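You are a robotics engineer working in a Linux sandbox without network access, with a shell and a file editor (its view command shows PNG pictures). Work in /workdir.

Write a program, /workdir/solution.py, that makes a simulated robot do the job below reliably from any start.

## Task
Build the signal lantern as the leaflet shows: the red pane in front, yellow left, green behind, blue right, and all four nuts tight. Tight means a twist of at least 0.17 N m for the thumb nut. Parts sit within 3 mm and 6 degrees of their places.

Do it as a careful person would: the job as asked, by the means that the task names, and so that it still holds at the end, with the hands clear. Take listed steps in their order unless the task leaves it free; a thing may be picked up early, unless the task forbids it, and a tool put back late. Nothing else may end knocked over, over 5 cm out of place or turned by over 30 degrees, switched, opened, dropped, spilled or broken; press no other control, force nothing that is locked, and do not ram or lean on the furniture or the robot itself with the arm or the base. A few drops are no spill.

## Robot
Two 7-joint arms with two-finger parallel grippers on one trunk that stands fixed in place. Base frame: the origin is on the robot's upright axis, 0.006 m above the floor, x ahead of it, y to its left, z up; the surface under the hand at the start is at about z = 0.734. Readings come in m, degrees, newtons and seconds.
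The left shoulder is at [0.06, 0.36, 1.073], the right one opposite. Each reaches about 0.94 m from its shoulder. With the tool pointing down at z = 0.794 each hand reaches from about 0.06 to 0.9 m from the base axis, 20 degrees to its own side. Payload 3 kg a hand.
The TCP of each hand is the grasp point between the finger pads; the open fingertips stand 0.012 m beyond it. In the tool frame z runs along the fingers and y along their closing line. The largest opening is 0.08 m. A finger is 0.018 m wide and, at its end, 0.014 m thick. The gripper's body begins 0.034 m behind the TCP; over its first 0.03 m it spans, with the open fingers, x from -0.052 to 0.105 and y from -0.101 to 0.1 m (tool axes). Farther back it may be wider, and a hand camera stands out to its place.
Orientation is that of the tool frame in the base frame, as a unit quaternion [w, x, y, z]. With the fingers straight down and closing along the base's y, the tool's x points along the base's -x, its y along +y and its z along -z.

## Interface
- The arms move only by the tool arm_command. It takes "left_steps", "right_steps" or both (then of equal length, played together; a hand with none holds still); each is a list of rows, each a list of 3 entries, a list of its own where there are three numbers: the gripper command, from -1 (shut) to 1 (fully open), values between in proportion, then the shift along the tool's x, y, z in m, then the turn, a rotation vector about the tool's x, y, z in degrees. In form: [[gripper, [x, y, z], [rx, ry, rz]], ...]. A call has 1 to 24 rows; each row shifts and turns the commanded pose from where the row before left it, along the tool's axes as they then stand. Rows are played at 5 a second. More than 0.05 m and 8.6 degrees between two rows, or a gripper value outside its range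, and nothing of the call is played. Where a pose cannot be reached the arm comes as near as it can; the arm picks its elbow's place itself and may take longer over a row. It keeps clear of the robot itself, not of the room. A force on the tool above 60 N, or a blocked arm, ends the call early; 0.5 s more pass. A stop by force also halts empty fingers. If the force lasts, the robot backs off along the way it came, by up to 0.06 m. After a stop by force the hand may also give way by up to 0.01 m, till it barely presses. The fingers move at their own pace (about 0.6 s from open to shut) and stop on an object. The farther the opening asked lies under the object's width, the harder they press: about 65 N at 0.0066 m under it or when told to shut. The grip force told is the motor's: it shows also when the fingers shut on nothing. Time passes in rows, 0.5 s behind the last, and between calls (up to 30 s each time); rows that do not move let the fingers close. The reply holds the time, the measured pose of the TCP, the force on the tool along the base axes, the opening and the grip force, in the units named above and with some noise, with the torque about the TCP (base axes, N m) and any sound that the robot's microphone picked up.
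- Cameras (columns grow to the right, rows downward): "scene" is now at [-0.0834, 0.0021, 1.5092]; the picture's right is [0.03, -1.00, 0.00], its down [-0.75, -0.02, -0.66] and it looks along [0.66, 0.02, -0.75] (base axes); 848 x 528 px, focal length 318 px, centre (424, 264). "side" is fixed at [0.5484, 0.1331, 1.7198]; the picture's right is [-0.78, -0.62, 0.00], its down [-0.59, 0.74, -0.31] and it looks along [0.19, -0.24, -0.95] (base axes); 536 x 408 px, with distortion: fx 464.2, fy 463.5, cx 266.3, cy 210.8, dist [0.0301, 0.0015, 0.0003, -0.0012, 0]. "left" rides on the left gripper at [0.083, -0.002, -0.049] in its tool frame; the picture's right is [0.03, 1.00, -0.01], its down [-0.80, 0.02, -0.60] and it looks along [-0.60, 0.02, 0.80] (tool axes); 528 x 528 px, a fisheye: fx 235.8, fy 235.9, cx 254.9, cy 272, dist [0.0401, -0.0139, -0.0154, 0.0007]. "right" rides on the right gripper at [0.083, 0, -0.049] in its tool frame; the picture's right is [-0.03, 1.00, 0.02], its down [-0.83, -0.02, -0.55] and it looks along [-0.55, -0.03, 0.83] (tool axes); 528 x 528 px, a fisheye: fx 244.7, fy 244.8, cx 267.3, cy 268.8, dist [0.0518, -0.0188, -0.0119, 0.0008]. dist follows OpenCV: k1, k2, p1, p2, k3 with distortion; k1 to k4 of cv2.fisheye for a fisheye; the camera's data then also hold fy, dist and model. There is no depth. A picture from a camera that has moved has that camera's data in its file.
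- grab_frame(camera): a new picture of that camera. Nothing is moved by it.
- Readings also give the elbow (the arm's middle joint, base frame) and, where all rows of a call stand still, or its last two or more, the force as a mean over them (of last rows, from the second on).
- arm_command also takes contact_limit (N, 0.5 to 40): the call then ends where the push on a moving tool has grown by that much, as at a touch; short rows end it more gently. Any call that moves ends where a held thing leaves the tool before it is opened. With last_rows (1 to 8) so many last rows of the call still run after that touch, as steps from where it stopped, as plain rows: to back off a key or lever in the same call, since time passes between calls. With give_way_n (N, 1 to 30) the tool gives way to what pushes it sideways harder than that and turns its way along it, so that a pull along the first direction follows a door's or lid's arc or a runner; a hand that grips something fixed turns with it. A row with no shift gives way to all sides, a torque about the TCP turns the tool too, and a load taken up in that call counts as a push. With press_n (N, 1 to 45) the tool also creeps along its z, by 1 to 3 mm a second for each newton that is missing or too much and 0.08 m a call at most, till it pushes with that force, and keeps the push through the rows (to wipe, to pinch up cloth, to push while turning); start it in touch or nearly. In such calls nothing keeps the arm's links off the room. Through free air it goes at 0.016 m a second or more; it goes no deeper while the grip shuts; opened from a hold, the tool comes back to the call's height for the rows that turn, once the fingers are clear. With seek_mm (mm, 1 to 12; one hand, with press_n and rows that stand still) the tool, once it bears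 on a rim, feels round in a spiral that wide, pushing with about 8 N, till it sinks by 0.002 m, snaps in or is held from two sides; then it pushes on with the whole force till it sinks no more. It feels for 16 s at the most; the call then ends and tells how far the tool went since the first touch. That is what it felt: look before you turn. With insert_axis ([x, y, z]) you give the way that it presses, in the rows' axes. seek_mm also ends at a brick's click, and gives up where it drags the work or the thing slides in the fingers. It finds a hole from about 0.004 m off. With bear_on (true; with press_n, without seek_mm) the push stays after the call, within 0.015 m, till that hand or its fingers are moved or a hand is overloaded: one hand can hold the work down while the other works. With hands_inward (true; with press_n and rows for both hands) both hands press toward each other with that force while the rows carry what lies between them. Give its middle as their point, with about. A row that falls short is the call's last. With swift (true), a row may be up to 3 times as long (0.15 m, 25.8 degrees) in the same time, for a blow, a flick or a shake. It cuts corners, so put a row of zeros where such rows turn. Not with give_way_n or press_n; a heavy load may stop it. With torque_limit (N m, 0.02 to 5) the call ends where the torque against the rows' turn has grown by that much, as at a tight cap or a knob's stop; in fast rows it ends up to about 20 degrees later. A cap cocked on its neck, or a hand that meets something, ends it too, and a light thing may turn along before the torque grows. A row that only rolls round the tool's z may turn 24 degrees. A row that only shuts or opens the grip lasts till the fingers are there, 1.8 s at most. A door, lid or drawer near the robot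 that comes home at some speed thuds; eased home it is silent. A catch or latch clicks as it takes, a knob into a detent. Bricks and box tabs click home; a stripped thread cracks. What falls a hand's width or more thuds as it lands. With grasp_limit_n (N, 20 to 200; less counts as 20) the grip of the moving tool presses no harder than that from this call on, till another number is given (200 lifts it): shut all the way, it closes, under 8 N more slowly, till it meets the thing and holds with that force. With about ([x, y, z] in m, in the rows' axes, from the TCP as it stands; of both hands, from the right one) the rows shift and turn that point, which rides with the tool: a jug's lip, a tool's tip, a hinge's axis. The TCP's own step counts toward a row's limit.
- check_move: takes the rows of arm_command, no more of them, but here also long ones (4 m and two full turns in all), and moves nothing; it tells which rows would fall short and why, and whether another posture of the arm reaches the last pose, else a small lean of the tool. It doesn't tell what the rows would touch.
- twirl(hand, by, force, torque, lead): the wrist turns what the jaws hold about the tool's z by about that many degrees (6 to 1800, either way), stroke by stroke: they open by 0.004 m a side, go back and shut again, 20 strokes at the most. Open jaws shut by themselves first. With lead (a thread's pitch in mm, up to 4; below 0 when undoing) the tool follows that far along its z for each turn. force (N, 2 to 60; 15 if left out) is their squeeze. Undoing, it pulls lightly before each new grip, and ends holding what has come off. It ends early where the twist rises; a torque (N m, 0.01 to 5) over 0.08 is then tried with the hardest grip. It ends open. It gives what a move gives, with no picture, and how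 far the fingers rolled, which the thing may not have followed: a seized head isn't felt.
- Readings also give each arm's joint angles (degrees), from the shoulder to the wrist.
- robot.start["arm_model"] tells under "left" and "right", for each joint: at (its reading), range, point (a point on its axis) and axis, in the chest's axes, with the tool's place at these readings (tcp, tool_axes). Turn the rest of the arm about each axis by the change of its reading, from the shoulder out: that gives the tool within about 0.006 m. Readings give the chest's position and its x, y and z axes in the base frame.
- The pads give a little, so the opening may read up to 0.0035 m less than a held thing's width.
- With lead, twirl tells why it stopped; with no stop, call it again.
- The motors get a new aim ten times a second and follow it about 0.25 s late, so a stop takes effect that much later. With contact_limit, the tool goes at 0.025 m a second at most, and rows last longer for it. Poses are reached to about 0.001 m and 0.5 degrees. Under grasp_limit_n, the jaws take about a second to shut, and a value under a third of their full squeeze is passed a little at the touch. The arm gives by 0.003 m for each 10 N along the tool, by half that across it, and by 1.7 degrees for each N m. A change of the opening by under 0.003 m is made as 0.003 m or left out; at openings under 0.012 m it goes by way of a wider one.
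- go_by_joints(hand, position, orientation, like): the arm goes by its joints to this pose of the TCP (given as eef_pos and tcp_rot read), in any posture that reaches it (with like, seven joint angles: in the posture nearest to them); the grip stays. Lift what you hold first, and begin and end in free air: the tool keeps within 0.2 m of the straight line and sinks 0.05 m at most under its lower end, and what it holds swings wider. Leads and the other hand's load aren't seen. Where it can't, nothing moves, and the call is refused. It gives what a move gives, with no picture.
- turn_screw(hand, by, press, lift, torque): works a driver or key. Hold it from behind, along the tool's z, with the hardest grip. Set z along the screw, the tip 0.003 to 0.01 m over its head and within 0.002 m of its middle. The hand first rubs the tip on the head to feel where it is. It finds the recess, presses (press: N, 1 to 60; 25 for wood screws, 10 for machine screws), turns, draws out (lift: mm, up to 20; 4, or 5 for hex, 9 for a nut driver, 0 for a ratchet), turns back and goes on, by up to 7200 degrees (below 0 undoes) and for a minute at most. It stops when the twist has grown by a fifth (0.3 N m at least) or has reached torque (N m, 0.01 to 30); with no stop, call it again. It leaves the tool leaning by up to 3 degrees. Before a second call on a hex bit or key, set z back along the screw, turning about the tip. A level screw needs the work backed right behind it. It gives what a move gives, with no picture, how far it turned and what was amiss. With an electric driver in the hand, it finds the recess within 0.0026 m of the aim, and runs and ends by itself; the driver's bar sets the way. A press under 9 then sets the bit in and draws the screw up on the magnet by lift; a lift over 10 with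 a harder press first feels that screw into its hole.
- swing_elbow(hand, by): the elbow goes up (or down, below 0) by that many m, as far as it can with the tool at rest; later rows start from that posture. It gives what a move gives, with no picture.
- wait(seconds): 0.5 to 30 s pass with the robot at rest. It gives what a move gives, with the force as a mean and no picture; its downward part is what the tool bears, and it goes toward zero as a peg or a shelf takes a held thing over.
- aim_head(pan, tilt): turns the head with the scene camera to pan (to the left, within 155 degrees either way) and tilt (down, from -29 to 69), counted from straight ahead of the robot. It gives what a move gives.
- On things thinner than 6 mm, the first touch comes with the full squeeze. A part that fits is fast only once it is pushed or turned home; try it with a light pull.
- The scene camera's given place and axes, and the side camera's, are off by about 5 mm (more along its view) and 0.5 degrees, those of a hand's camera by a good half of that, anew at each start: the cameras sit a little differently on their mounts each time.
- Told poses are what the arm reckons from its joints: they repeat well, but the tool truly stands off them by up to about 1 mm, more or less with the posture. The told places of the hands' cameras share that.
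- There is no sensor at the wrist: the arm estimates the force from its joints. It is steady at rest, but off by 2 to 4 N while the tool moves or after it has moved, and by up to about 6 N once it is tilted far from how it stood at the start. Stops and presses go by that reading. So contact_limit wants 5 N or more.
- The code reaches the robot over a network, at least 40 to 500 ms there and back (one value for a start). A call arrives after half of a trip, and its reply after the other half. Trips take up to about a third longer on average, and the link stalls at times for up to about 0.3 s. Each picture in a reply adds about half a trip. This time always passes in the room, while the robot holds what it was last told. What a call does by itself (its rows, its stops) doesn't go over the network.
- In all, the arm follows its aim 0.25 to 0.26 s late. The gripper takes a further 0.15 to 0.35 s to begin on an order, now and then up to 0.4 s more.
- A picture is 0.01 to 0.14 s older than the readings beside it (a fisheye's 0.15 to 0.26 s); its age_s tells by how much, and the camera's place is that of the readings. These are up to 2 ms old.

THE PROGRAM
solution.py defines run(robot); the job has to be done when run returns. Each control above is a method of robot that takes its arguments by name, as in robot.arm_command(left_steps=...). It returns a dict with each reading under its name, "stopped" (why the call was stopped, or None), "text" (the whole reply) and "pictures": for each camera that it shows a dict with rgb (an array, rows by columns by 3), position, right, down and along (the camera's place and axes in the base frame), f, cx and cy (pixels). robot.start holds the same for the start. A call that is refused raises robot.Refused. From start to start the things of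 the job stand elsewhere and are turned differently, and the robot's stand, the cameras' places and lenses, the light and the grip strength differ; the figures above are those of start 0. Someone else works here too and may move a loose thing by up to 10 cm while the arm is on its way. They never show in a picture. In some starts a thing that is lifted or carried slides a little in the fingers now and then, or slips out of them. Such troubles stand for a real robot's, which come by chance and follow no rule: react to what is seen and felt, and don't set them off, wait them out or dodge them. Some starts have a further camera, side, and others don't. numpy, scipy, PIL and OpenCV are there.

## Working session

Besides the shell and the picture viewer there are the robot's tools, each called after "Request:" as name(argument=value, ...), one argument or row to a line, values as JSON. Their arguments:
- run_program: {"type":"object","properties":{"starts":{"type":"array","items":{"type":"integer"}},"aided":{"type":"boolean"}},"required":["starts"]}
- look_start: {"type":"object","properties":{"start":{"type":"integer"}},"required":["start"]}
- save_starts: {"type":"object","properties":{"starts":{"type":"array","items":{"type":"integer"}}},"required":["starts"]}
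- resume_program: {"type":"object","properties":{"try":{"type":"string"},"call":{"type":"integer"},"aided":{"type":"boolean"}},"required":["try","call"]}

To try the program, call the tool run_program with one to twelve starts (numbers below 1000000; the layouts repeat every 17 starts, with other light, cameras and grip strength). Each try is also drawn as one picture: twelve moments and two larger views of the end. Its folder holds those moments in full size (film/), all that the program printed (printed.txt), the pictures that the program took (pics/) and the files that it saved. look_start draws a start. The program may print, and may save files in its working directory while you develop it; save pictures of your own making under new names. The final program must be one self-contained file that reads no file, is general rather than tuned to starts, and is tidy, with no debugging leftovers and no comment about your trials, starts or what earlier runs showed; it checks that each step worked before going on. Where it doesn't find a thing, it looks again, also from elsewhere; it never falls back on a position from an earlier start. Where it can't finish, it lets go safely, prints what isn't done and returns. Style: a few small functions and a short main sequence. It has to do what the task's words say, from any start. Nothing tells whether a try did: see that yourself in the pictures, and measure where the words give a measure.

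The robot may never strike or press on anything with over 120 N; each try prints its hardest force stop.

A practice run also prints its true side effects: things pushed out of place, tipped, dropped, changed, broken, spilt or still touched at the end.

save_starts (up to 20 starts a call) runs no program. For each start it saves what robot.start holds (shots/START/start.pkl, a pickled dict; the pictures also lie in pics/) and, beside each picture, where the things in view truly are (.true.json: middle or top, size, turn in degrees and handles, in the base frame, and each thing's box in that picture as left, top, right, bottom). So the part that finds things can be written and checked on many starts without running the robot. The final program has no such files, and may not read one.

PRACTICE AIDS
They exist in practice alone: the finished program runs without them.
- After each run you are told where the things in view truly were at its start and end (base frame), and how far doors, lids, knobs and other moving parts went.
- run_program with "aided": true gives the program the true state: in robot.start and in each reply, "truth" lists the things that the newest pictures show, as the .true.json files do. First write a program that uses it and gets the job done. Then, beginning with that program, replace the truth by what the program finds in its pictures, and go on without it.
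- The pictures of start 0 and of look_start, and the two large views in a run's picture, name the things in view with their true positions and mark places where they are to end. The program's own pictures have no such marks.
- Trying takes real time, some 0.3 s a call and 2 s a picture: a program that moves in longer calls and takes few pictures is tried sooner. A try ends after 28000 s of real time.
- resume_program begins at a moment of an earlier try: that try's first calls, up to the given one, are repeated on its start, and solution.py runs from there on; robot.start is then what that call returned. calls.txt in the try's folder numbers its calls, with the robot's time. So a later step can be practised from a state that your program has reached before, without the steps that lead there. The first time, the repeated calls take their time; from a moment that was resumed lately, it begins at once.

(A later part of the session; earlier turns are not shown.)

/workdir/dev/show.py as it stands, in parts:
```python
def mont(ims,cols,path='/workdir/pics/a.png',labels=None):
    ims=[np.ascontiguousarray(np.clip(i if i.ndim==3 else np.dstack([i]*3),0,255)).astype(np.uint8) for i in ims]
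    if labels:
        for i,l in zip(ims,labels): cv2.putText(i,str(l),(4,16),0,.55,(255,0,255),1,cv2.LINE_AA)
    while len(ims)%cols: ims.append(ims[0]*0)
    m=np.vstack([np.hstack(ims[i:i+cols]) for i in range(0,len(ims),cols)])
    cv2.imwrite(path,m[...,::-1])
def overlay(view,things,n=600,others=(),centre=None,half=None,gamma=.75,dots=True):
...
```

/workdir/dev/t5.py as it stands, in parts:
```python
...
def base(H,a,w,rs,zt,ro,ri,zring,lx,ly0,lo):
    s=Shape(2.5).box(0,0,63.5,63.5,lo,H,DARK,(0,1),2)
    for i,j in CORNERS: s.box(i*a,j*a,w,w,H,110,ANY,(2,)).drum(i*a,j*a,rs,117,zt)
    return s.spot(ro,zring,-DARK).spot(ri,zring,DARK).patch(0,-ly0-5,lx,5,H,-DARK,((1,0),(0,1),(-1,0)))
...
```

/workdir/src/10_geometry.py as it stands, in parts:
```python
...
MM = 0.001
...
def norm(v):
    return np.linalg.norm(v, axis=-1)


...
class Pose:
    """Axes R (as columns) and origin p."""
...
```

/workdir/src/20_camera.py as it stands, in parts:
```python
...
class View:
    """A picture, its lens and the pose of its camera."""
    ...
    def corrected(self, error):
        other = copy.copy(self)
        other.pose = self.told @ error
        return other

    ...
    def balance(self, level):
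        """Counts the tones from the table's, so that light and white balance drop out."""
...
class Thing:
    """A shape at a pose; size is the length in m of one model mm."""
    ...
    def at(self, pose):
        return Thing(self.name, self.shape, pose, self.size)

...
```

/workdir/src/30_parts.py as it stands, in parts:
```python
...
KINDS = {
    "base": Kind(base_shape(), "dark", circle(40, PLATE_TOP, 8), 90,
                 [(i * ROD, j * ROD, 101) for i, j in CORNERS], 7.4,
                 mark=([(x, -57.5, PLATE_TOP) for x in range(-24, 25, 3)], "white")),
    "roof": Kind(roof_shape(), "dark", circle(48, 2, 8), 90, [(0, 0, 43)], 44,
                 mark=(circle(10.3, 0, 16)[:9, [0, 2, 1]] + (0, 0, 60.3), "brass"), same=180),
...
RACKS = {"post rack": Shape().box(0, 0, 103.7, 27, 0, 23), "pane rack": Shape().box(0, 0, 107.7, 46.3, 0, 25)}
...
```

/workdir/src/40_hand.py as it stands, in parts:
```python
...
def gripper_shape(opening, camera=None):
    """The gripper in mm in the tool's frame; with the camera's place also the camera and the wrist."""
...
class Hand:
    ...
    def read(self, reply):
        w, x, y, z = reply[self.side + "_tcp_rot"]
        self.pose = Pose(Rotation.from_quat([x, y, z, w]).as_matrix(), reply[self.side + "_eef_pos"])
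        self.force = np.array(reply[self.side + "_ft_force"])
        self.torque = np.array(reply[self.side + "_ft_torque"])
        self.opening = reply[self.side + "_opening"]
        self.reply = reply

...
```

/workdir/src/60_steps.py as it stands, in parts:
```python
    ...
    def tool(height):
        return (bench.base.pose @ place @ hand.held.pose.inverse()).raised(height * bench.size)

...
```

```bash
cd /workdir && cat src/50_bench.py src/60_steps.py dev/dbg.py; cat runs/008_start9/log.txt | head -100
```

```text
# ---------------------------------------------------------------- the bench

class Bench:
    """The two hands and what is known of the things on the table."""

    def __init__(self, robot):
        self.hands = [Hand(robot, "left"), Hand(robot, "right")]
        self.level, self.size = 0.74, MM  # first guesses; calibrate measures both
        self.base = None
        self.loose, self.racks, self.fitted = [], [], []  # fitted parts are posed in the base's frame

    @property
    def cruise(self):
        """A height of the TCP at which a carried part clears everything."""
        return self.level + 245 * self.size

    def lantern(self):
        if self.base is None:
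            return []
        return [self.base] + [part.at(self.base.pose @ part.pose) for part in self.fitted]

    def things(self, but=None):
        return [thing for thing in self.lantern() + self.loose + self.racks if thing is not but]

    def model(self, name):
        kind = KINDS[name]
        return Thing(name, kind.shape, Pose(None, (0, 0, self.level + kind.floor * self.size)), self.size)

    def replace(self, old, new):
        if old is self.base:
            self.base = new
        self.loose = [new if thing is old else thing for thing in self.loose]
        return new

    def park(self, hand):
        rest = Pose(pointing_down(0), (0.42, hand.sign * 0.6, self.level + 0.3))
        if norm(hand.pose.p - rest.p) > 0.02:
            hand.travel(rest, self.cruise)

    def bring(self, hand, pose):
        """Takes one hand to the pose, with the other out of the way."""
        self.park(self.hands[hand is self.hands[0]])
        hand.travel(hand.within_reach(pose), self.cruise)

    def look(self, hand):
        view = hand.look()
        view.balance(self.level)
        return view

    def look_at(self, hand, point, yaw, pitch, slant, height):
        """A picture of the point, seen at slant degrees from the vertical, with the TCP at the height."""
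        axes = pointing_down(yaw, pitch)
        camera = axes @ hand.camera
        back = (self.level + height + camera[2] - point[2]) * np.tan(np.radians(slant))
        place = point - about_z(yaw)[:, 0] * back - camera
        self.bring(hand, hand.within_reach(Pose(axes, (*place[:2], self.level + height)), 0.02))
        return self.look(hand)

    def overview(self, hand, shift=0.0):
        return [self.look_at(hand, np.array([x + shift, hand.sign * y, self.level]), 0, -12, 0, 0.3)
                for x, y in ((0.61, 0.12), (0.54, 0.33))]

    def find(self, name, views, count=1, others=None, near=None, enough=0.55):
        """Up to count things of that name which the pictures show and which are not among the others."""
        kind = KINDS[name]
        others = list(self.things() if others is None else others)
        low, high = AREA if near is None else (near[:2] - 0.14, near[:2] + 0.14)
        rated = []
        for _, thing, shown in search(self.model(name), views, others, low, high, kind.repeat)[:4 + 3 * count]:
            thing, borne_out = refine(thing, shown, others)
            tint = tint_share(shown, thing.point(kind.core)[None], kind.tint, others)[0]
            rated.append(((contrast(shown, thing, np.zeros((1, 3)), others)[0] + borne_out + tint) / 3, thing, shown))
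        found = []
        for score, thing, shown in sorted(rated, key=lambda entry: -entry[0]):
            middle = thing.point(kind.core.mean(0))[None]
            if all(other.distance(middle)[0] > 8 * MM for other in others + found):
                DBG('cand', name, round(score, 2), thing.pose.p, round(yaw_of(thing.pose.R)), level=2 if len(found) <= count else 9)
                if score > enough:
                    found.append(faced(thing, shown)[0] if kind.mark else thing)
        return found[:count]

    def calibrate(self, views):
        """Measures the cameras' seats, the table's height and the kit's size on the base."""
        for hand in self.hands[::-1]:
            for yaw, pitch, slant in ((-30, 12, 40), (45, -22, 12), (90, 12, 40), (150, -5, 28)):
                views[hand].append(self.look_at(hand, self.base.point((0, 0, 50)), -hand.sign * yaw, pitch, slant, 0.18))
        first = self.base

        def unpack(x):
            base = Thing("base", first.shape, first.pose.moved(x[:3] * MM, x[3] * UP), first.size * (1 + x[4]))
            return base, [Pose(turn(x[k + 3:k + 6]), x[k:k + 3] * MM) for k in (5, 11)]

        def sightings(x):
            base, errors = unpack(x)
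            return [(view.corrected(error), base, ()) for hand, error in zip(self.hands, errors) for view in views[hand]]

        x, edges = fit(sightings, [8, 8, 10, 5, 0.05] + [2, 2, 3, 0.3, 0.3, 0.3] * 2, (10, 7, 5, 3, 2, 1.5, 1.5, 1.5))
        self.base, errors = unpack(x)
        self.level, self.size = self.base.pose.p[2], self.base.size
        for hand, error in zip(self.hands, errors):
            hand.camera_error = error
        DBG('calib', x, self.base.pose.p * 1000, self.size * 127000, [round(agreement([e]), 2) for e in edges])
        self.base, lead = faced(self.base, [view for view, _, _ in sightings(x)])
        return agreement(edges) > 0.7 and lead > 0.2

    def note_racks(self):
        self.racks = []
        for rack, names in (("post rack", ["post"]), ("pane rack", list(GLASS))):
            places = np.array([thing.pose.p[:2] for thing in self.loose if thing.name in names])
            way = np.linalg.svd(places - places.mean(0))[2][0]
            pose = Pose(about_z(np.degrees(np.arctan2(way[1], way[0]))), (*places.mean(0), self.level))
            self.racks.append(Thing(rack, RACKS[rack], pose, self.size))

    def survey(self):
        wide = {hand: self.overview(hand) for hand in self.hands}
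        self.base = self.find("base", [views[0] for views in wide.values()], enough=0.3)[0]
        self.calibrate({hand: views[:1] for hand, views in wide.items()})
        views = [view.corrected(hand.camera_error) for hand in self.hands for view in wide[hand]]
        for name, count in (("roof", 1), *((colour, 1) for colour in GLASS), ("post", 4), ("candle", 1)):
            self.loose += self.find(name, views, count)
        self.note_racks()
        self.loose += self.find("nut", views, 4)


# ---------------------------------------------------------------- taking a part

def symmetric(goal, step):
    return [goal @ Pose(about_z(yaw)) for yaw in range(0, 360, step or 15)]


def open_width(part):
    return KINDS[part.name].width * part.size + 16 * MM


def grips(part):
    """(cost, tool pose in the part's frame) for the ways to hold the part."""
    kind = KINDS[part.name]
    leans = (0, -3, 3, -6, 6) if part.name in GLASS else (0,)
    pitches = {"nut": (0,), "post": (0, -10, 10, -20, 20, -30, 30, -40, 40), "candle": (0, -10, 10, -20, 20, -30, -40)}
    for hold, yaw, pitch, lean in itertools.product(kind.holds, range(0, 360, kind.repeat or 15),
                                                    pitches.get(part.name, (0, -8, 8, -16, 16)), leans):
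        yield abs(pitch) / 10 + abs(lean) / 2, Pose(pointing_down(yaw, pitch, lean), hold * part.size)


def effort(bench, hand, tool, opening, others):
    """What speaks against that pose of the tool; infinite if it is out of reach or blocked."""
    if not hand.reaches(tool) or not hand.reaches(tool.raised(0.03)):
        return np.inf
    body = hand.body(tool, opening)
    gap = body.gap([thing for thing in others if norm((thing.pose.p - tool.p)[:2]) < 0.27])
    if gap < 2 * MM or body.point(body.shape.frame)[:, 2].min() < bench.level:
        return np.inf
    return (hand.heading(tool)[1] / 120) ** 2 + max(0, 0.012 - gap) / 0.003 + max(0, 0.03 - hand.spare(tool)) / 0.015


def best_goal(bench, hand, part, grip, goals, others):
    """(effort, goal) for the easiest of the goals with the part held by that grip."""
    options = [pose for goal in goals for pose in symmetric(goal, KINDS[part.name].same)]
    costs = [effort(bench, hand, pose @ grip, open_width(part) - 8 * MM, others) for pose in options]
    return min(costs), options[np.argmin(costs)]


def plan_grip(bench, part, goals):
    """The hand and grip that suit both the part's place and one of the goals, or None."""
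    others = bench.things(but=part)
    options = sorted(((cost, hand, grip) for cost, grip in grips(part) for hand in bench.hands), key=lambda o: o[0])
    best, choice = np.inf, None
    for cost, hand, grip in options:
        if cost < best:
            cost += effort(bench, hand, part.pose @ grip, open_width(part), others)
        if cost < best - 0.3:
            cost += best_goal(bench, hand, part, grip, goals, others)[0]
            if cost < best:
                best, choice = cost, (hand, grip)
    return choice


def see_held(bench, hand, view):
    """Measures how the part sits in the hand; tells how well the picture bears that out."""
    held = hand.held

    def seat(x):
        return Pose(turn(x[3:]), x[:3] * MM) @ held.pose

    flat = held.name not in ("candle", "roof", "nut")
    spread = (2, 0.5, 2, 0.4 if flat else 1, 3, 0.4 if flat else 3)
    x, edges = fit(lambda x: [(view, held.at(hand.pose @ seat(x)), ())], spread, (6, 4, 2.5, 1.5, 1.5))
    hand.held = held.at(seat(x))
    DBG('held', held.name, x, agreement(edges), TRUTH(hand.load()))
    return agreement(edges)


def see_base(bench, hand, view):
    others = bench.things(but=bench.base) + ([hand.load()] if hand.held else [])
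    base, score = refine(bench.base, [view], others, (4, 4, 0.3, 0.01, 0.01, 3))
    DBG('base', (base.pose.p - bench.base.pose.p) * 1000, yaw_of(base.pose.R) - yaw_of(bench.base.pose.R), score, TRUTH(base))
    bench.base = base
    return score


def take(bench, part, goals):
    hand, grip = plan_grip(bench, part, goals)
    DBG('take', part.name, hand.side, hand.heading(part.pose @ grip), 180 - tilt_of(grip.R), hand.spare(part.pose @ grip))
    hand.width = 0.08
    bench.bring(hand, (part.pose @ grip).raised(0.055))
    for k in range(1):
        seen, score = refine(part, [bench.look(hand)], bench.things(but=part), reaches=(8, 5, 3, 1.5, 1.5))
        DBG('seen', (seen.pose.p - part.pose.p) * 1000, score, TRUTH(seen))
        part = bench.replace(part, seen)
    tool = part.pose @ grip
    hand.jaws(open_width(part))
    hand.go(tool.raised(0.025), speed=0.1)
    hand.feel(tool, 0.025)
    hand.jaws(0, grasp_limit_n=40)
    hand.play(hand.pause(3), grasp_limit_n=40)
    hand.held = part.at(hand.pose.inverse() @ part.pose)
    bench.loose = [thing for thing in bench.loose if thing is not part]
    see_held(bench, hand, bench.look(hand))
    hand.feel(hand.aim.raised(0.028), 0.025, 30)
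    see_held(bench, hand, bench.look(hand))
    return hand


def release(bench, hand):
    hand.jaws(open_width(hand.held) - 8 * MM)
    hand.held = None
    hand.go(hand.aim.raised(0.05), speed=0.1)


def fit_part(bench, hand, places, entry):
    part = hand.held
    goal = best_goal(bench, hand, part, part.pose.inverse(), [bench.base.pose @ p for p in places], bench.things())[1]
    place = bench.base.pose.inverse() @ goal

    def tool(height):
        return (bench.base.pose @ place @ hand.held.pose.inverse()).raised(height * bench.size)

    bench.bring(hand, tool(max(entry + 12, 60)))
    view = bench.look(hand)
    see_held(bench, hand, view), see_base(bench, hand, view)
    hand.go(tool(entry + 4), speed=0.05)
    view = bench.look(hand)
    see_held(bench, hand, view), see_base(bench, hand, view)
    hand.settle(tool(entry + 2))
    DBG('settled', (hand.pose.p - tool(entry + 2).p) * 1000, hand.force)
    ok = hand.feel(hand.aim.raised(-8 * bench.size), 0.005)
    DBG('entered', ok, (hand.pose.p - tool(0).p) * 1000)
    if ok:
        ok = hand.feel(hand.aim.raised(tool(3).p[2] - hand.aim.p[2]), 0.015, 10)
        DBG('down', ok, (hand.pose.p - tool(0).p) * 1000)
    if ok:
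        ok = hand.feel(hand.aim.raised(-5 * bench.size), 0.005)
        DBG('home', ok, (hand.pose.p - tool(0).p) * 1000)
    view = bench.look(hand)
    see_held(bench, hand, view), see_base(bench, hand, view)
    release(bench, hand)
    bench.fitted.append(part.at(place))
    bench.look(hand)
    DBG('fitted', TRUTH(bench.lantern()[-1]))
    return place


def run(robot):
    bench = Bench(robot)
    bench.survey()
    goal = Pose(about_z(-90), (0.5, 0.0, bench.level))
    hand = take(bench, bench.base, [goal])
    goal = best_goal(bench, hand, hand.held, hand.held.pose.inverse(), [goal], bench.loose)[1]
    tool = goal @ hand.held.pose.inverse()
    hand.go(tool.raised(0.025), tool.raised(0.008), speed=0.1)
    hand.feel(tool.raised(-0.002), 0.005, 15)
    release(bench, hand)
    bench.base = bench.base.at(goal)
    see_base(bench, hand, bench.look_at(hand, bench.base.point((0, 0, 50)), 0, 0, 30, 0.2))

    def spot(x, y, z, yaw=0):
        return Pose(about_z(yaw), np.array([x, y, z]) * bench.size)

    def step(name, places, entry):
        part = [t for t in bench.loose if t.name == name][0]
        hand = take(bench, part, [bench.base.pose @ p for p in places])
        return fit_part(bench, hand, places, entry)

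    step("candle", [spot(0, 0, PLATE_TOP)], 13.5)
    places = [spot(i * ROD, j * ROD, PLATE_TOP) for i, j in CORNERS]
    while places:
        done = step("post", places, STUD_TOP - PLATE_TOP)
        places = [p for p in places if norm(p.p - done.p) > 0.01]
    for name, x, y, yaw in (("yellow", -1, 0, 90), ("green", 0, 1, 0), ("red", 0, -1, 0), ("blue", 1, 0, 90)):
        step(name, [spot(x * ROD, y * ROD, PLATE_TOP, yaw)], 101)
    step("roof", [spot(0, 0, POST_TOP)], STUD_TOP - POST_TOP)
    for hand in bench.hands:
        bench.park(hand)
import pickle, time
np.set_printoptions(precision=3, suppress=True, linewidth=220)
_LOG = open('log.txt', 'w')
_STATE = {'n': 0, 'views': [], 'calls': 0, 'bench': None, 'robot': None, 'snaps': {}}
def DBG(*a, level=1):
    if level < 9:
        print('[%d]' % _STATE['calls'], *[round(float(v), 4) if isinstance(v, (float, np.floating)) else (np.array(v) if isinstance(v, list) else v) for v in a], file=_LOG, flush=True)
class _Spy:
    def __init__(s, robot): s._r = robot; s.start = robot.start; s.Refused = robot.Refused
    def __getattr__(s, name):
        f = getattr(s._r, name)
        def call(**kw):
            _STATE['calls'] += 1
            r = f(**kw)
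            if name == 'grab_frame':
                _STATE['pic'] = r
            else:
                side = kw.get('hand') or ('left' if 'left_steps' in kw else 'right')
                opts = {k: v for k, v in kw.items() if not k.endswith('steps')}
                extra = [l for l in r['text'].split('\n') if not l.startswith(('t:', 'left_', 'right_', 'chest', 'head pan', 'left joints', 'right joints'))]
                if opts or extra or r['stopped']:
                    DBG('   .', name, side, opts, 'p', np.array(r[side + '_eef_pos']) * 1000, 'F', r[side + '_ft_force'], 'T', r[side + '_ft_torque'], 'w', r[side + '_opening'], r[side + '_grip_force'], r['stopped'], ' | '.join(extra))
            return r
        return call
_look = Hand.look
def _spy_look(self):
    v = _look(self); r = _STATE['pic']; b = _STATE['bench']
    P = lambda p: (p.R, p.p)
    rec = dict(pic=r['pictures'][self.side], side=self.side, tool=P(self.pose), opening=self.opening, error=P(self.camera_error), truth=r.get('truth'),
               held=self.held and (self.held.name, P(self.held.pose)), call=_STATE['calls'])
    if b is not None:
        rec.update(level=b.level, size=b.size, base=b.base and P(b.base.pose), loose=[(t.name, P(t.pose)) for t in b.loose], racks=[(t.name, P(t.pose)) for t in b.racks],
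                   fitted=[(t.name, P(t.pose)) for t in b.fitted], hands=[dict(error=P(h.camera_error), camera=h.camera, width=h.width, aim=P(h.aim), held=h.held and (h.held.name, P(h.held.pose))) for h in b.hands])
    rec['pic'] = {k: x for k, x in rec['pic'].items() if k != 'rgb'}
    rec['png'] = cv2.imencode('.png', r['pictures'][self.side]['rgb'])[1]
    pickle.dump(rec, open('v%04d.pkl' % _STATE['calls'], 'wb'))
    return v
Hand.look = _spy_look
_init = Bench.__init__
def _spy_init(self, robot):
    _init(self, robot if isinstance(robot, _Spy) else _Spy(robot)); _STATE['bench'] = self
Bench.__init__ = _spy_init
def TRUTH(thing):
    T = _STATE['pic'].get('truth') or []
    c = thing.point((0, 0, {'base': 64, 'roof': 36.15, 'candle': 26.45, 'post': 50.5, 'nut': 7.15}.get(thing.name, 49.5)))
    T = sorted([t for t in T if thing.name in t['name'] and 'rack' not in t['name']], key=lambda t: norm(c - t['centre']))
    return 'vs truth %s yaw %.1f/%s tilt %.1f/%s' % (((c - T[0]['centre']) * 1000).round(1), yaw_of(thing.pose.R), T[0]['yaw'], tilt_of(thing.pose.R), T[0]['tilt']) if T else ''
[10] cand base 0.5 [ 0.615 -0.201  0.74 ] 7
[10] cand base 0.49 [0.543 0.04  0.74 ] 63
[27] calib [-3.249 -3.495 -5.678 -0.143  0.047  2.368 -1.341 -4.374 -0.072 -0.436  0.069 -0.036  0.759  1.937 -0.281  0.093  0.035] [ 611.763 -204.026  734.322] 133.0183 [0.25 0.32 0.38 0.24 0.36 0.44 0.28 0.42 0.22 0.37]
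[27] cand roof 0.53 [0.545 0.039 0.734] 68
[27] cand roof 0.49 [0.53  0.045 0.734] 68
[27] cand roof 0.49 [0.547 0.032 0.734] 74
[27] cand roof 0.44 [0.537 0.02  0.734] 67
[27] cand roof 0.33 [0.558 0.06  0.734] 0
[27] cand roof 0.32 [0.526 0.003 0.734] 62
[27] cand roof 0.3 [0.502 0.056 0.734] 68
[27] cand red 0.69 [ 0.811 -0.239  0.741] 93
[27] cand red 0.64 [ 0.824 -0.261  0.741] 92
[27] cand yellow 0.76 [ 0.743 -0.123  0.741] 93
[27] cand yellow 0.59 [ 0.757 -0.148  0.741] 91
[27] cand green 0.76 [ 0.754 -0.247  0.741] 92
[27] cand blue 0.64 [ 0.807 -0.122  0.741] 93
[27] cand blue 0.58 [ 0.818 -0.154  0.741] 93
[27] cand post 0.68 [0.808 0.233 0.741] 76
[27] cand post 0.68 [0.817 0.176 0.741] 28
[27] cand post 0.67 [0.81  0.288 0.741] 83
[27] cand post 0.66 [0.801 0.353 0.741] 25
[27] cand post 0.53 [0.798 0.159 0.741] 74
[27] cand post 0.42 [ 0.763 -0.128  0.741] 70
[27] cand candle 0.7 [0.733 0.075 0.734] 0
[27] cand candle 0.63 [0.938 0.153 0.734] 0
[27] cand nut 0.77 [0.684 0.282 0.734] 0
[27] cand nut 0.77 [0.575 0.373 0.734] 0
[27] cand nut 0.76 [0.619 0.229 0.734] 0
[27] cand nut 0.73 [0.602 0.174 0.734] 0
[27] take base right (np.float64(6.580515139089769), np.float64(-57.98153576047201)) 0.0 0.1738
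[30] seen [-0.115  0.497 -0.001] 0.3723 vs truth [  70.6 -243.5   -8.6] yaw 6.7/-112.0 tilt 0.0/0
[33]    . arm_command right {'contact_limit': 7} p [ 655.9 -146.7  839.7] F [-2.3 -0.7  1.4] T [ 0.07 -0.22  0.  ] w 0.0234 0.2 None 
[34]    . arm_command right {'grasp_limit_n': 40} p [ 656.  -147.   839.9] F [-1.9 -2.   0.1] T [ 0.23 -0.21  0.08] w 0.0 23.9 None 
[35]    . arm_command right {'grasp_limit_n': 40} p [ 656.1 -147.   840. ] F [-1.9 -2.   0. ] T [ 0.22 -0.22  0.07] w 0.0 24.2 None 
[36] held base [ 0.487 -0.04   1.548 -0.04  -0.197  0.015] 0.363 vs truth [  70.3 -243.6  -10.4] yaw 6.7/-112.0 tilt 0.2/0
[37]    . arm_command right {'contact_limit': 30} p [ 656.  -147.6  868.3] F [-1.1 -0.9 -1.4] T [ 0.15 -0.07  0.03] w 0.0 24.5 None 
[38] held base [-0.791 -0.838  2.419  0.852 -1.462 -0.19 ] 0.2023 vs truth [  72.4 -245.5   15. ] yaw 6.9/-112.0 tilt 1.8/0
[40]    . arm_command right {'contact_limit': 15} p [448.5  50.1 841.4] F [ 0.7 -0.1 -1.2] T [-0.03  0.17  0.04] w 0.0 24.9 None 
[44] base [ 0.329  0.248 -0.005] 2.0425 0.1638 vs truth [-16.7 -38.8  -8.7] yaw 92.0/-125.0 tilt 0.0/0
[44] take candle left (np.float64(-75.00029541213587), np.float64(-7.053491321258548)) 0.0 0.0708
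[47] seen [ 3.618 -4.831  0.   ] 0.399 vs truth [ 4.2 -4.6 -8. ] yaw -0.0/-8.0 tilt 0.0/0
[50]    . arm_command left {'contact_limit': 7} p [736.2  71.  779.5] F [-0.3  0.   1.1] T [ 0.04 -0.09  0.21] w 0.056 0.1 None 
[51]    . arm_command left {'grasp_limit_n': 40} p [736.3  71.1 779.6] F [-0.2  0.   1.3] T [ 0.04 -0.08  0.19] w 0.0403 35.3 None 
[52]    . arm_command left {'grasp_limit_n': 40} p [736.3  71.1 779.6] F [0.1 0.1 1. ] T [ 0.03 -0.06  0.19] w 0.0403 34.8 None 
[53] held candle [-1.634 -0.085  0.606  0.15  -2.128  0.031] 0.2705 vs truth [ 1.6 -6.8 -8.5] yaw -0.0/-11.0 tilt 2.1/0
[54]    . arm_command left {'contact_limit': 30} p [736.3  71.4 807.8] F [-0.1  1.3 -1. ] T [-0.18  0.07 -0.17] w 0.0403 35.2 None 
[55] held candle [-0.455 -0.203  0.25   0.314 -0.883  0.396] 0.342 vs truth [ 1.5 -7.3 -8.5] yaw -0.4/-11.0 tilt 3.0/0
[57] held candle [ 0.137 -0.006 -0.397 -0.08  -0.377 -0.028] 0.2998 vs truth [ 0.  -7.5 -8.8] yaw -12.9/-23.0 tilt 0.1/3
[57] base [ 1.272 -2.588 -0.006] -1.4509 0.1158 vs truth [-15.4 -41.3  -8.7] yaw 90.6/-125.0 tilt 0.0/0
[59] held candle [ 0.284  0.056 -0.453 -0.063  0.006 -0.116] 0.3629 vs truth [-0.5 -7.7 -8.1] yaw -14.3/-25.0 tilt 0.1/3
[59] base [ 0.531 -1.087  0.005] 0.4793 0.1144 vs truth [-14.9 -42.4  -8.7] yaw 91.1/-125.0 tilt 0.0/0
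[66] settled [ 0.167  0.225 -0.518] [ 1.2  1.1 -1. ]
[67]    . arm_command left {'contact_limit': 7} p [503.   -1.8 807.1] F [1.2 1.4 0.2] T [-0.11  0.25  0.23] w 0.0403 34.5 stopped in row 7 (left hand): the force on the tool changed by as much as was asked; the commanded pose now lies on the row's line, as far along as the tool got stopped in row 7 (left hand): the force on the tool changed by as much as was asked; the commanded pose now lies on the row's line, as far along as the tool got
[67] entered False [ 0.367 -0.675 13.717]
[68] held candle [ 0.54  -0.045 -0.59   0.144  0.214  0.15 ] 0.3681 vs truth [-0.6 -6.5 -7.9] yaw -14.5/-25.0 tilt 0.3/3
[68] base [-0.402 -0.819  0.003] -1.2767 0.1204 vs truth [-15.3 -43.2  -8.6] yaw 89.8/-125.0 tilt 0.0/0
[71] fitted vs truth [ 2.7 75.8  5.7] yaw -15.2/-2.0 tilt 0.0/180
[71] take post left (np.float64(-104.0482773690828), np.float64(-49.437640790567514)) 0.0 0.048
[73] seen [-2.357  4.822  0.   ] 0.5124 vs truth [ 0.3  8.2 -8.5] yaw 69.9/96.0 tilt 0.0/0
[76]    . arm_command left {'contact_limit': 7} p [806.1 238.3 835.3] F [-0.7  0.3  0. ] T [0.08 0.   0.09] w 0.0378 0.1 None 
[77]    . arm_command left {'grasp_limit_n': 40} p [805.9 238.5 834.9] F [0.7 0.5 0.2] T [0.04 0.09 0.18] w 0.0241 34.9 None 
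[78]    . arm_command left {'grasp_limit_n': 40} p [805.9 238.5 834.9] F [0.6 0.6 0. ] T [0.04 0.09 0.18] w 0.0241 34.5 None 
[79] held post [ 1.129  0.816 -0.225 -0.124  1.194  0.071] 0.2254 vs truth [ 2.8 11.8 -8.3] yaw 69.8/89.0 tilt 1.2/2
[80]    . arm_command left {'contact_limit': 30} p [805.8 238.6 863. ] F [ 0.3  1.2 -1.5] T [-0.02  0.07 -0.13] w 0.0236 31.8 None 
[81] held post [-0.9    1.074  1.914 -0.172 -2.334  0.125] 0.4777 vs truth [ 2.   8.  10.9] yaw 69.7/92.0 tilt 1.2/2
[83] held post [-1.073  0.031 -2.094  0.293  2.304 -0.   ] 0.6136 vs truth [-1.4  9.  13.1] yaw 89.6/112.0 tilt 2.2/3
[83] base [-1.83   0.435  0.006] -0.6619 0.0818 vs truth [-17.1 -42.8  -8.6] yaw 89.1/-125.0 tilt 0.0/0
[85] held post [-0.618 -0.028  0.437  0.067  1.294  0.005] 0.6791 vs truth [-0.7  9.2 12.1] yaw 89.3/112.0 tilt 1.4/1
[85] base [-1.022 -0.827  0.001] 0.7246 0.0641 vs truth [-18.1 -43.6  -8.6] yaw 89.9/-125.0 tilt 0.0/0
[92] settled [ 0.488 -0.912 -0.199] [ 0.9  0.8 -0.9]
[93]    . arm_command left {'contact_limit': 7} p [548.5 -54.  956.1] F [-0.2  0.6 -1.7] T [-0.01  0.04  0.25] w 0.0236 30.5 None 
[93] entered True [  0.788  -0.712 113.74 ]
[94]    . arm_command left {'contact_limit': 10} p [548.5 -54.7 884.2] F [ 0.4  1.3 -1.1] T [-0.05  0.03  0.31] w 0.0236 31.3 None 
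[95]    . arm_command left {'contact_limit': 10} p [549.2 -55.7 849.5] F [-0.1  0.8  0.8] T [0.07 0.12 0.19] w 0.0236 31.0 stopped in row 13 (left hand): the force on the tool changed by as much as was asked; the commanded pose now lies on the row's line, as far along as the tool got stopped in row 13 (left hand): the force on the tool changed by as much as was asked; the commanded pose now lies on the row's line, as far along as the tool got
[95] down False [ 1.488 -2.412  7.14 ]
[96] held post [-0.365  0.222  0.26  -0.032  0.748  0.022] 0.4471 vs truth [-1.2  9.8 11.8] yaw 89.8/112.0 tilt 1.0/0
[96] base [ 0.633 -0.859 -0.003] 0.0957 0.0349 vs truth [-17.5 -44.5  -8.6] yaw 90.0/-125.0 tilt 0.0/0
[99] fitted vs truth [-2.1 11.1  4.9] yaw 90.0/111.0 tilt 0.0/0
[99] take post left (np.float64(-61.695146487739926), np.float64(-3.0183677933299577)) 0.0 0.0277
[101] seen [-3.231 -0.609  0.   ] 0.5522 vs truth [ 3.3  1.3 -8.5] yaw 41.7/-78.0 tilt 0.0/0
[104]    . arm_command left {'contact_limit': 7} p [813.1 175.9 833.6] F [1.3 0.3 1.1] T [0.   0.27 0.25] w 0.0389 0.2 None 
[105]    . arm_command left {'grasp_limit_n': 40} p [812.8 175.6 833.8] F [ 0.2 -1.6  0.1] T [-0.08  0.17  0.16] w 0.0308 34.9 None 
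[106]    . arm_command left {'grasp_limit_n': 40} p [812.8 175.7 833.8] F [ 0.3 -1.9  0.3] T [-0.07  0.19  0.16] w 0.0308 34.5 None 
[107] held post [-3.774 -1.572 -1.941  0.614 -1.067 -0.158] 0.5773 vs truth [ 1.8 -4.4 -6.5] yaw 41.9/-78.0 tilt 1.2/1
[108]    . arm_command left {'contact_limit': 30} p [812.5 175.4 862.8] F [ 0.  -0.1 -2.7] T [ 0.03  0.17 -0.19] w 0.0301 31.6 None 
[109] held post [-3.302 -0.138 -0.385 -0.264  0.154 -0.018] 0.5706 vs truth [ 3.6 -7.   9.9] yaw 41.9/-76.0 tilt 0.8/1
[111] held post [-1.391 -0.188  2.471 -0.042  0.705 -0.009] 0.6493 vs truth [-1.7 -7.6  7. ] yaw -0.1/-118.0 tilt 0.6/1
[111] base [ 1.119  0.537 -0.001] -1.1405 0.1438 vs truth [-16.4 -44.   -8.6] yaw 88.8/-125.0 tilt 0.0/0
[113] held post [-0.411  0.236  0.157  0.032  0.216 -0.004] 0.6657 vs truth [-2.2 -8.2  6.3] yaw -1.1/-119.0 tilt 0.3/1
[113] base [0.337 0.192 0.006] 0.8168 0.1613 vs truth [-16.  -43.8  -8.6] yaw 89.6/-125.0 tilt 0.0/0
[120] settled [0.344 0.116 0.545] [-0.1  2.  -0.1]
[121]    . arm_command left {'contact_limit': 7} p [451.9 -45.1 956.3] F [ 0.5  1.5 -1.5] T [-0.02  0.16  0.14] w 0.0301 31.0 None 
[121] entered True [ -0.056   0.216 114.685]
[122]    . arm_command left {'contact_limit': 10} p [452.5 -45.8 886.7] F [ 0.3  1.1 -1.8] T [-0.13  0.14  0.35] w 0.0299 30.5 None 
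[123]    . arm_command left {'contact_limit': 10} p [452.7 -46.2 846. ] F [-0.2  1.5 -0.5] T [-0.03  0.01  0.13] w 0.0299 30.2 None 
[123] down True [ 0.744 -0.884  4.385]
[124]    . arm_command left {'contact_limit': 7} p [452.8 -46.3 843.4] F [-0.9  1.2  0.8] T [-0.04  0.11  0.12] w 0.0299 30.0 stopped in row 6 (left hand): the force on the tool changed by as much as was asked; the commanded pose now lies on the row's line, as far along as the tool got stopped in row 6 (left hand): the force on the tool changed by as much as was asked; the commanded pose now lies on the row's line, as far along as the tool got
[124] home False [ 0.844 -0.984  1.785]
[125] held post [-0.863 -0.13  -0.362 -0.163 -1.438 -0.002] 0.373 vs truth [ -1.8 -10.5   7.3] yaw -0.2/-117.0 tilt 1.2/1
[125] base [-0.502 -0.738  0.013] -0.0289 0.1249 vs truth [-16.5 -44.5  -8.6] yaw 89.6/-125.0 tilt 0.0/0
```

```bash
cd /workdir && ls runs runs/008_start9 | head -60; cat dev/d1.py dev/show.py dev/t8.py tools_truth.py; nproc; free -g
```

```text
runs:
002_start13
003_start13
005_start9
006_start9
007_start102
007_start104
007_start105
007_start106
007_start107
007_start108
007_start110
007_start113
007_start114
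007_start115
007_start116
007_start117
008_start9

runs/008_start9:
calls.txt
film
film.png
log.txt
pics
printed.txt
solution.py
v0003.pkl
v0005.pkl
v0008.pkl
v0010.pkl
v0012.pkl
v0014.pkl
v0016.pkl
v0018.pkl
v0021.pkl
v0023.pkl
v0025.pkl
v0027.pkl
v0030.pkl
v0036.pkl
v0038.pkl
v0044.pkl
v0047.pkl
v0053.pkl
v0055.pkl
v0057.pkl
v0059.pkl
v0068.pkl
v0071.pkl
v0073.pkl
v0079.pkl
v0081.pkl
v0083.pkl
v0085.pkl
v0096.pkl
v0099.pkl
v0101.pkl
v0107.pkl
v0109.pkl
import sys, pickle
sys.path.insert(0,"/workdir")
exec(open('/workdir/src/10_geometry.py').read()); exec(open('/workdir/src/20_camera.py').read())
CORNERS = ((1, 1), (-1, 1), (-1, -1), (1, -1))
np.set_printoptions(precision=2,suppress=True,linewidth=200)
def rot_of(q): return Rotation.from_quat([q[1], q[2], q[3], q[0]]).as_matrix()
def hand_shape(w):
    s=Shape().box(0,0,33,104,-100,-33)
    for k in (-1,1):
        s.box(0,k*(w/2+7),10.5,8.5,-12,13).box(0,k*(w/2+16),12,13,-35,-5)
    return s
def mkview(p,w=80):
    v=View(p); v.tool=Pose(rot_of(p['q']),p['p']); v.hand=Thing('hand',hand_shape(w),v.tool); return v
exec(open('/workdir/dev/show.py').read())
def mont(ims,cols,path='/workdir/pics/a.png',labels=None):
    ims=[np.ascontiguousarray(np.clip(i if i.ndim==3 else np.dstack([i]*3),0,255)).astype(np.uint8) for i in ims]
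    if labels:
        for i,l in zip(ims,labels): cv2.putText(i,str(l),(4,16),0,.55,(255,0,255),1,cv2.LINE_AA)
    while len(ims)%cols: ims.append(ims[0]*0)
    m=np.vstack([np.hstack(ims[i:i+cols]) for i in range(0,len(ims),cols)])
    cv2.imwrite(path,m[...,::-1])
def overlay(view,things,n=600,others=(),centre=None,half=None,gamma=.75,dots=True):
    pts=[];good=[]
    for t in things:
        e=Edges(view,t,[o for o in [*things,*others] if o is not t],2.5); pts.append(view.pixels(t.point(e.local))); good.append((e.strength>6)&(np.abs(e.offset)<1))
    pts=np.vstack(pts) if pts else np.zeros((0,2)); good=np.concatenate(good) if good else []
    if centre is None: c=(pts.min(0)+pts.max(0))/2 if len(pts) else np.array([264,264.])
    else: c=view.pixels(np.array(centre,float)) if len(centre)==3 else np.array(centre,float)
    if half is None: half=(pts.max(0)-pts.min(0)).max()/2+10 if len(pts) else 264
    k=n/2/half; M=np.array([[k,0,n/2-k*c[0]],[0,k,n/2-k*c[1]]])
    im=np.ascontiguousarray((255*(np.clip(cv2.warpAffine(view.rgb,M,(n,n),flags=cv2.INTER_CUBIC),0,255)/255)**gamma).astype(np.uint8))
    if dots:
      for q,g in zip(pts,good):
        q=((q-c)*k+n/2)*16; cv2.circle(im,(int(q[0]),int(q[1])),16,(0,255,255) if g else (255,0,255),-1,cv2.LINE_AA,4)
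    return im
def ortho(view,c,half,res,yaw=0):
    g=np.arange(-half,half+1e-9,res); R=about_z(yaw)
    X=np.array(c)+g[None,:,None]*R[:,0]-g[:,None,None]*R[:,1]
    return view.colours(view.pixels(X),how=cv2.INTER_CUBIC)
def fit_shape(sightings, spread, reaches=(5,3,2,1.5,1.5), start=None):
    """like fit, but the shape may depend on x"""
    spread=np.asarray(spread,float); x=np.zeros(len(spread)) if start is None else np.array(start,float)
    for reach in reaches:
        S=sightings(x); edges=[Edges(*s,reach) for s in S]; idx=[]; eyes=[]; cnt=[]
        for e,(v,t,_) in zip(edges,S):
            eye=t.local(v.pose.p); loc=t.shape.outline(eye)[0]; eyes.append(eye); cnt.append(len(loc))
            idx.append(np.array([np.argmin(((loc-q)**2).sum(1)) for q in e.local],int))
        def misses(val):
            out=[]
            for e,(v,t,_),i,eye,c in zip(edges,sightings(val),idx,eyes,cnt):
                loc=t.shape.outline(eye)[0]; assert len(loc)==c
                out.append(((v.pixels(t.point(loc[i]))-e.found)*e.normal).sum(1))
            return np.concatenate(out)
        now=misses(x); J=np.column_stack([(misses(x+1e-6*s)-now)/1e-6 for s in np.diag(spread)])
        trust=np.concatenate([e.weight for e in edges]); ch=np.zeros(len(x))
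        for width in np.geomspace(reach,.3*reach,8):
            w=trust/(1+((now+J@ch)/width)**2)**2; W=J.T*w
            ch=-np.linalg.solve(W@J+np.eye(len(x)),W@now+x/spread)
        x=x+ch*spread
    return x,[Edges(*s,2.5) for s in sightings(x)]
exec(open('/workdir/dev/d1.py').read()); exec(open('/workdir/src/30_parts.py').read())
import glob,time
from tools_truth import truth
for f in sorted(glob.glob('runs/007_start*/pics.pkl'))[int(sys.argv[1])::2]:
    s=int(f.split('start')[1].split('/')[0]); P=pickle.load(open(f,'rb')); T=truth(s%17)
    b=[t for t in T if 'base' in t['name']][0]; z=b['foot_top_z'][0]; size=b['size'][0]/127
    V=[mkview(p) for k,p in P.items() if k!='scene']
    for v in V: v.balance(z)
    out=[];t0=time.time()
    for n,k in KINDS.items():
        F=search(Thing(n,k.shape,Pose(None,[0,0,z+k.floor*size]),size),V,[],*AREA,k.repeat)
        tr=[t for t in T if n in t['name'] and 'rack' not in t['name']]
        good=[];bad=0
        for t in tr:
            c=[(sc,th,nv) for sc,th,nv in F if norm(th.pose.p[:2]-t['centre'][:2])<.012]
            good.append('%.2f/%.2f'%(c[0][0],refine(c[0][1],c[0][2][:1])[1]) if c else 'MISS')
        c=[(sc,th,nv) for sc,th,nv in F if min(norm(th.pose.p[:2]-t['centre'][:2]) for t in tr)>(.05 if n not in('nut','post') else .02)]
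        out.append('%s %s (%s)'%(n,min(good) if 'MISS' not in good else 'MISS','%.2f/%.2f'%(c[0][0],refine(c[0][1],c[0][2][:1])[1]) if c else '-'))
    print(s,' '.join(out),'%.0fs'%(time.time()-t0),flush=True)
import json,glob
def truth(s):
    out={}
    for f in glob.glob(f'/workdir/shots/{s}/pics/*.true.json'):
        for t in json.load(open(f))['things']:
            t=dict(t); t.pop('box',None)
            out[(t['name'],tuple(t.get('centre',[0])))]=t
    return [out[k] for k in sorted(out)]
2
               total        used        free      shared  buff/cache   available
Mem:               3           0           3           0           0           3
Swap:              0           0           0
```

View /workdir/start0/pics/000_scene.png

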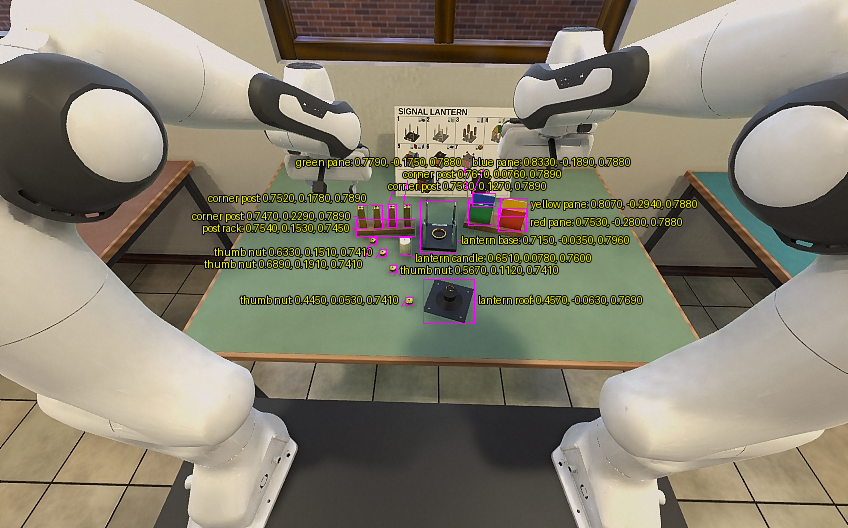

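```bash
cd /workdir && cat > dev/d2.py <<'EOF'
import sys, pickle, glob, time
sys.path.insert(0,"/workdir")
for _f in sorted(glob.glob('/workdir/src/*.py')): exec(compile(open(_f).read(),_f,'exec'))
np.set_printoptions(precision=2,suppress=True,linewidth=200)
exec(open('/workdir/dev/show.py').read())
from tools_truth import truth
def DBG(*a,level=1):
    if level<9: print(*[round(float(v),3) if isinstance(v,(float,np.floating)) else v for v in a])
def TRUTH(t): return ''
def load(f):
    r=pickle.load(open(f,'rb')); p=dict(r['pic']); p['rgb']=cv2.imdecode(r['png'],1)
    v=View(p); v.tool=Pose(*r['tool']); v.hand=Thing('hand',gripper_shape(r['opening']/MM),v.tool)
    v=v.corrected(Pose(*r['error'])); v.balance(r.get('level',.74)); v.rec=r
    s=r.get('size',MM); mk=lambda n,p:Thing(n,KINDS[n].shape if n in KINDS else RACKS[n],Pose(*p),s)
    v.base=mk('base',r['base']) if r.get('base') else None
    v.loose=[mk(*x) for x in r.get('loose',[])]; v.racks=[mk(*x) for x in r.get('racks',[])]
    v.fitted=[(lambda t:t.at(v.base.pose@t.pose))(mk(*x)) for x in r.get('fitted',[])] if v.base else []
    v.held=(lambda t:t.at(v.tool@t.pose))(mk(*r['held'])) if r['held'] else None
    v.things=[t for t in [v.base,*v.fitted,*v.loose,v.held] if t]
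    return v
def views(run): return {int(f[-8:-4]):f for f in sorted(glob.glob(f'/workdir/runs/{run}/v*.pkl'))}
EOF
cat > dev/m.py <<'EOF'
# montage: run call call ... [-o overlay] [-z name zoom]
exec(open('/workdir/dev/d2.py').read())
a=sys.argv[1:]; F=views(a[0]); dots='-o' in a; z=a[a.index('-z')+1] if '-z' in a else None
n=int(a[a.index('-n')+1][1:]) if '-n' in a else 528
ks=[int(x) for x in a[1:] if x.isdigit()]; ims=[]
ks=[max(k for k in F if k<=x) for x in ks]
for k in ks:
    v=load(F[k])
    if z:
        T=[v.held] if z=='held' else ([v.base,*v.fitted] if z=='lantern' else sorted([t for t in v.things if t.name==z],key=lambda t:norm(t.pose.p[:2]-v.tool.p[:2]))[:1])
        ims.append(overlay(v,T,n,[t for t in v.things+v.racks if t not in T],dots=dots))
    else: ims.append(overlay(v,v.things,n,v.racks,centre=(264,264),half=264,dots=dots,gamma=.9))
mont(ims,min(len(ims),3) if len(ims)!=4 else 2,labels=ks)
EOF
python3 dev/m.py 008_start9 3 5 8 10 12 14
```

```text
(no output)
```

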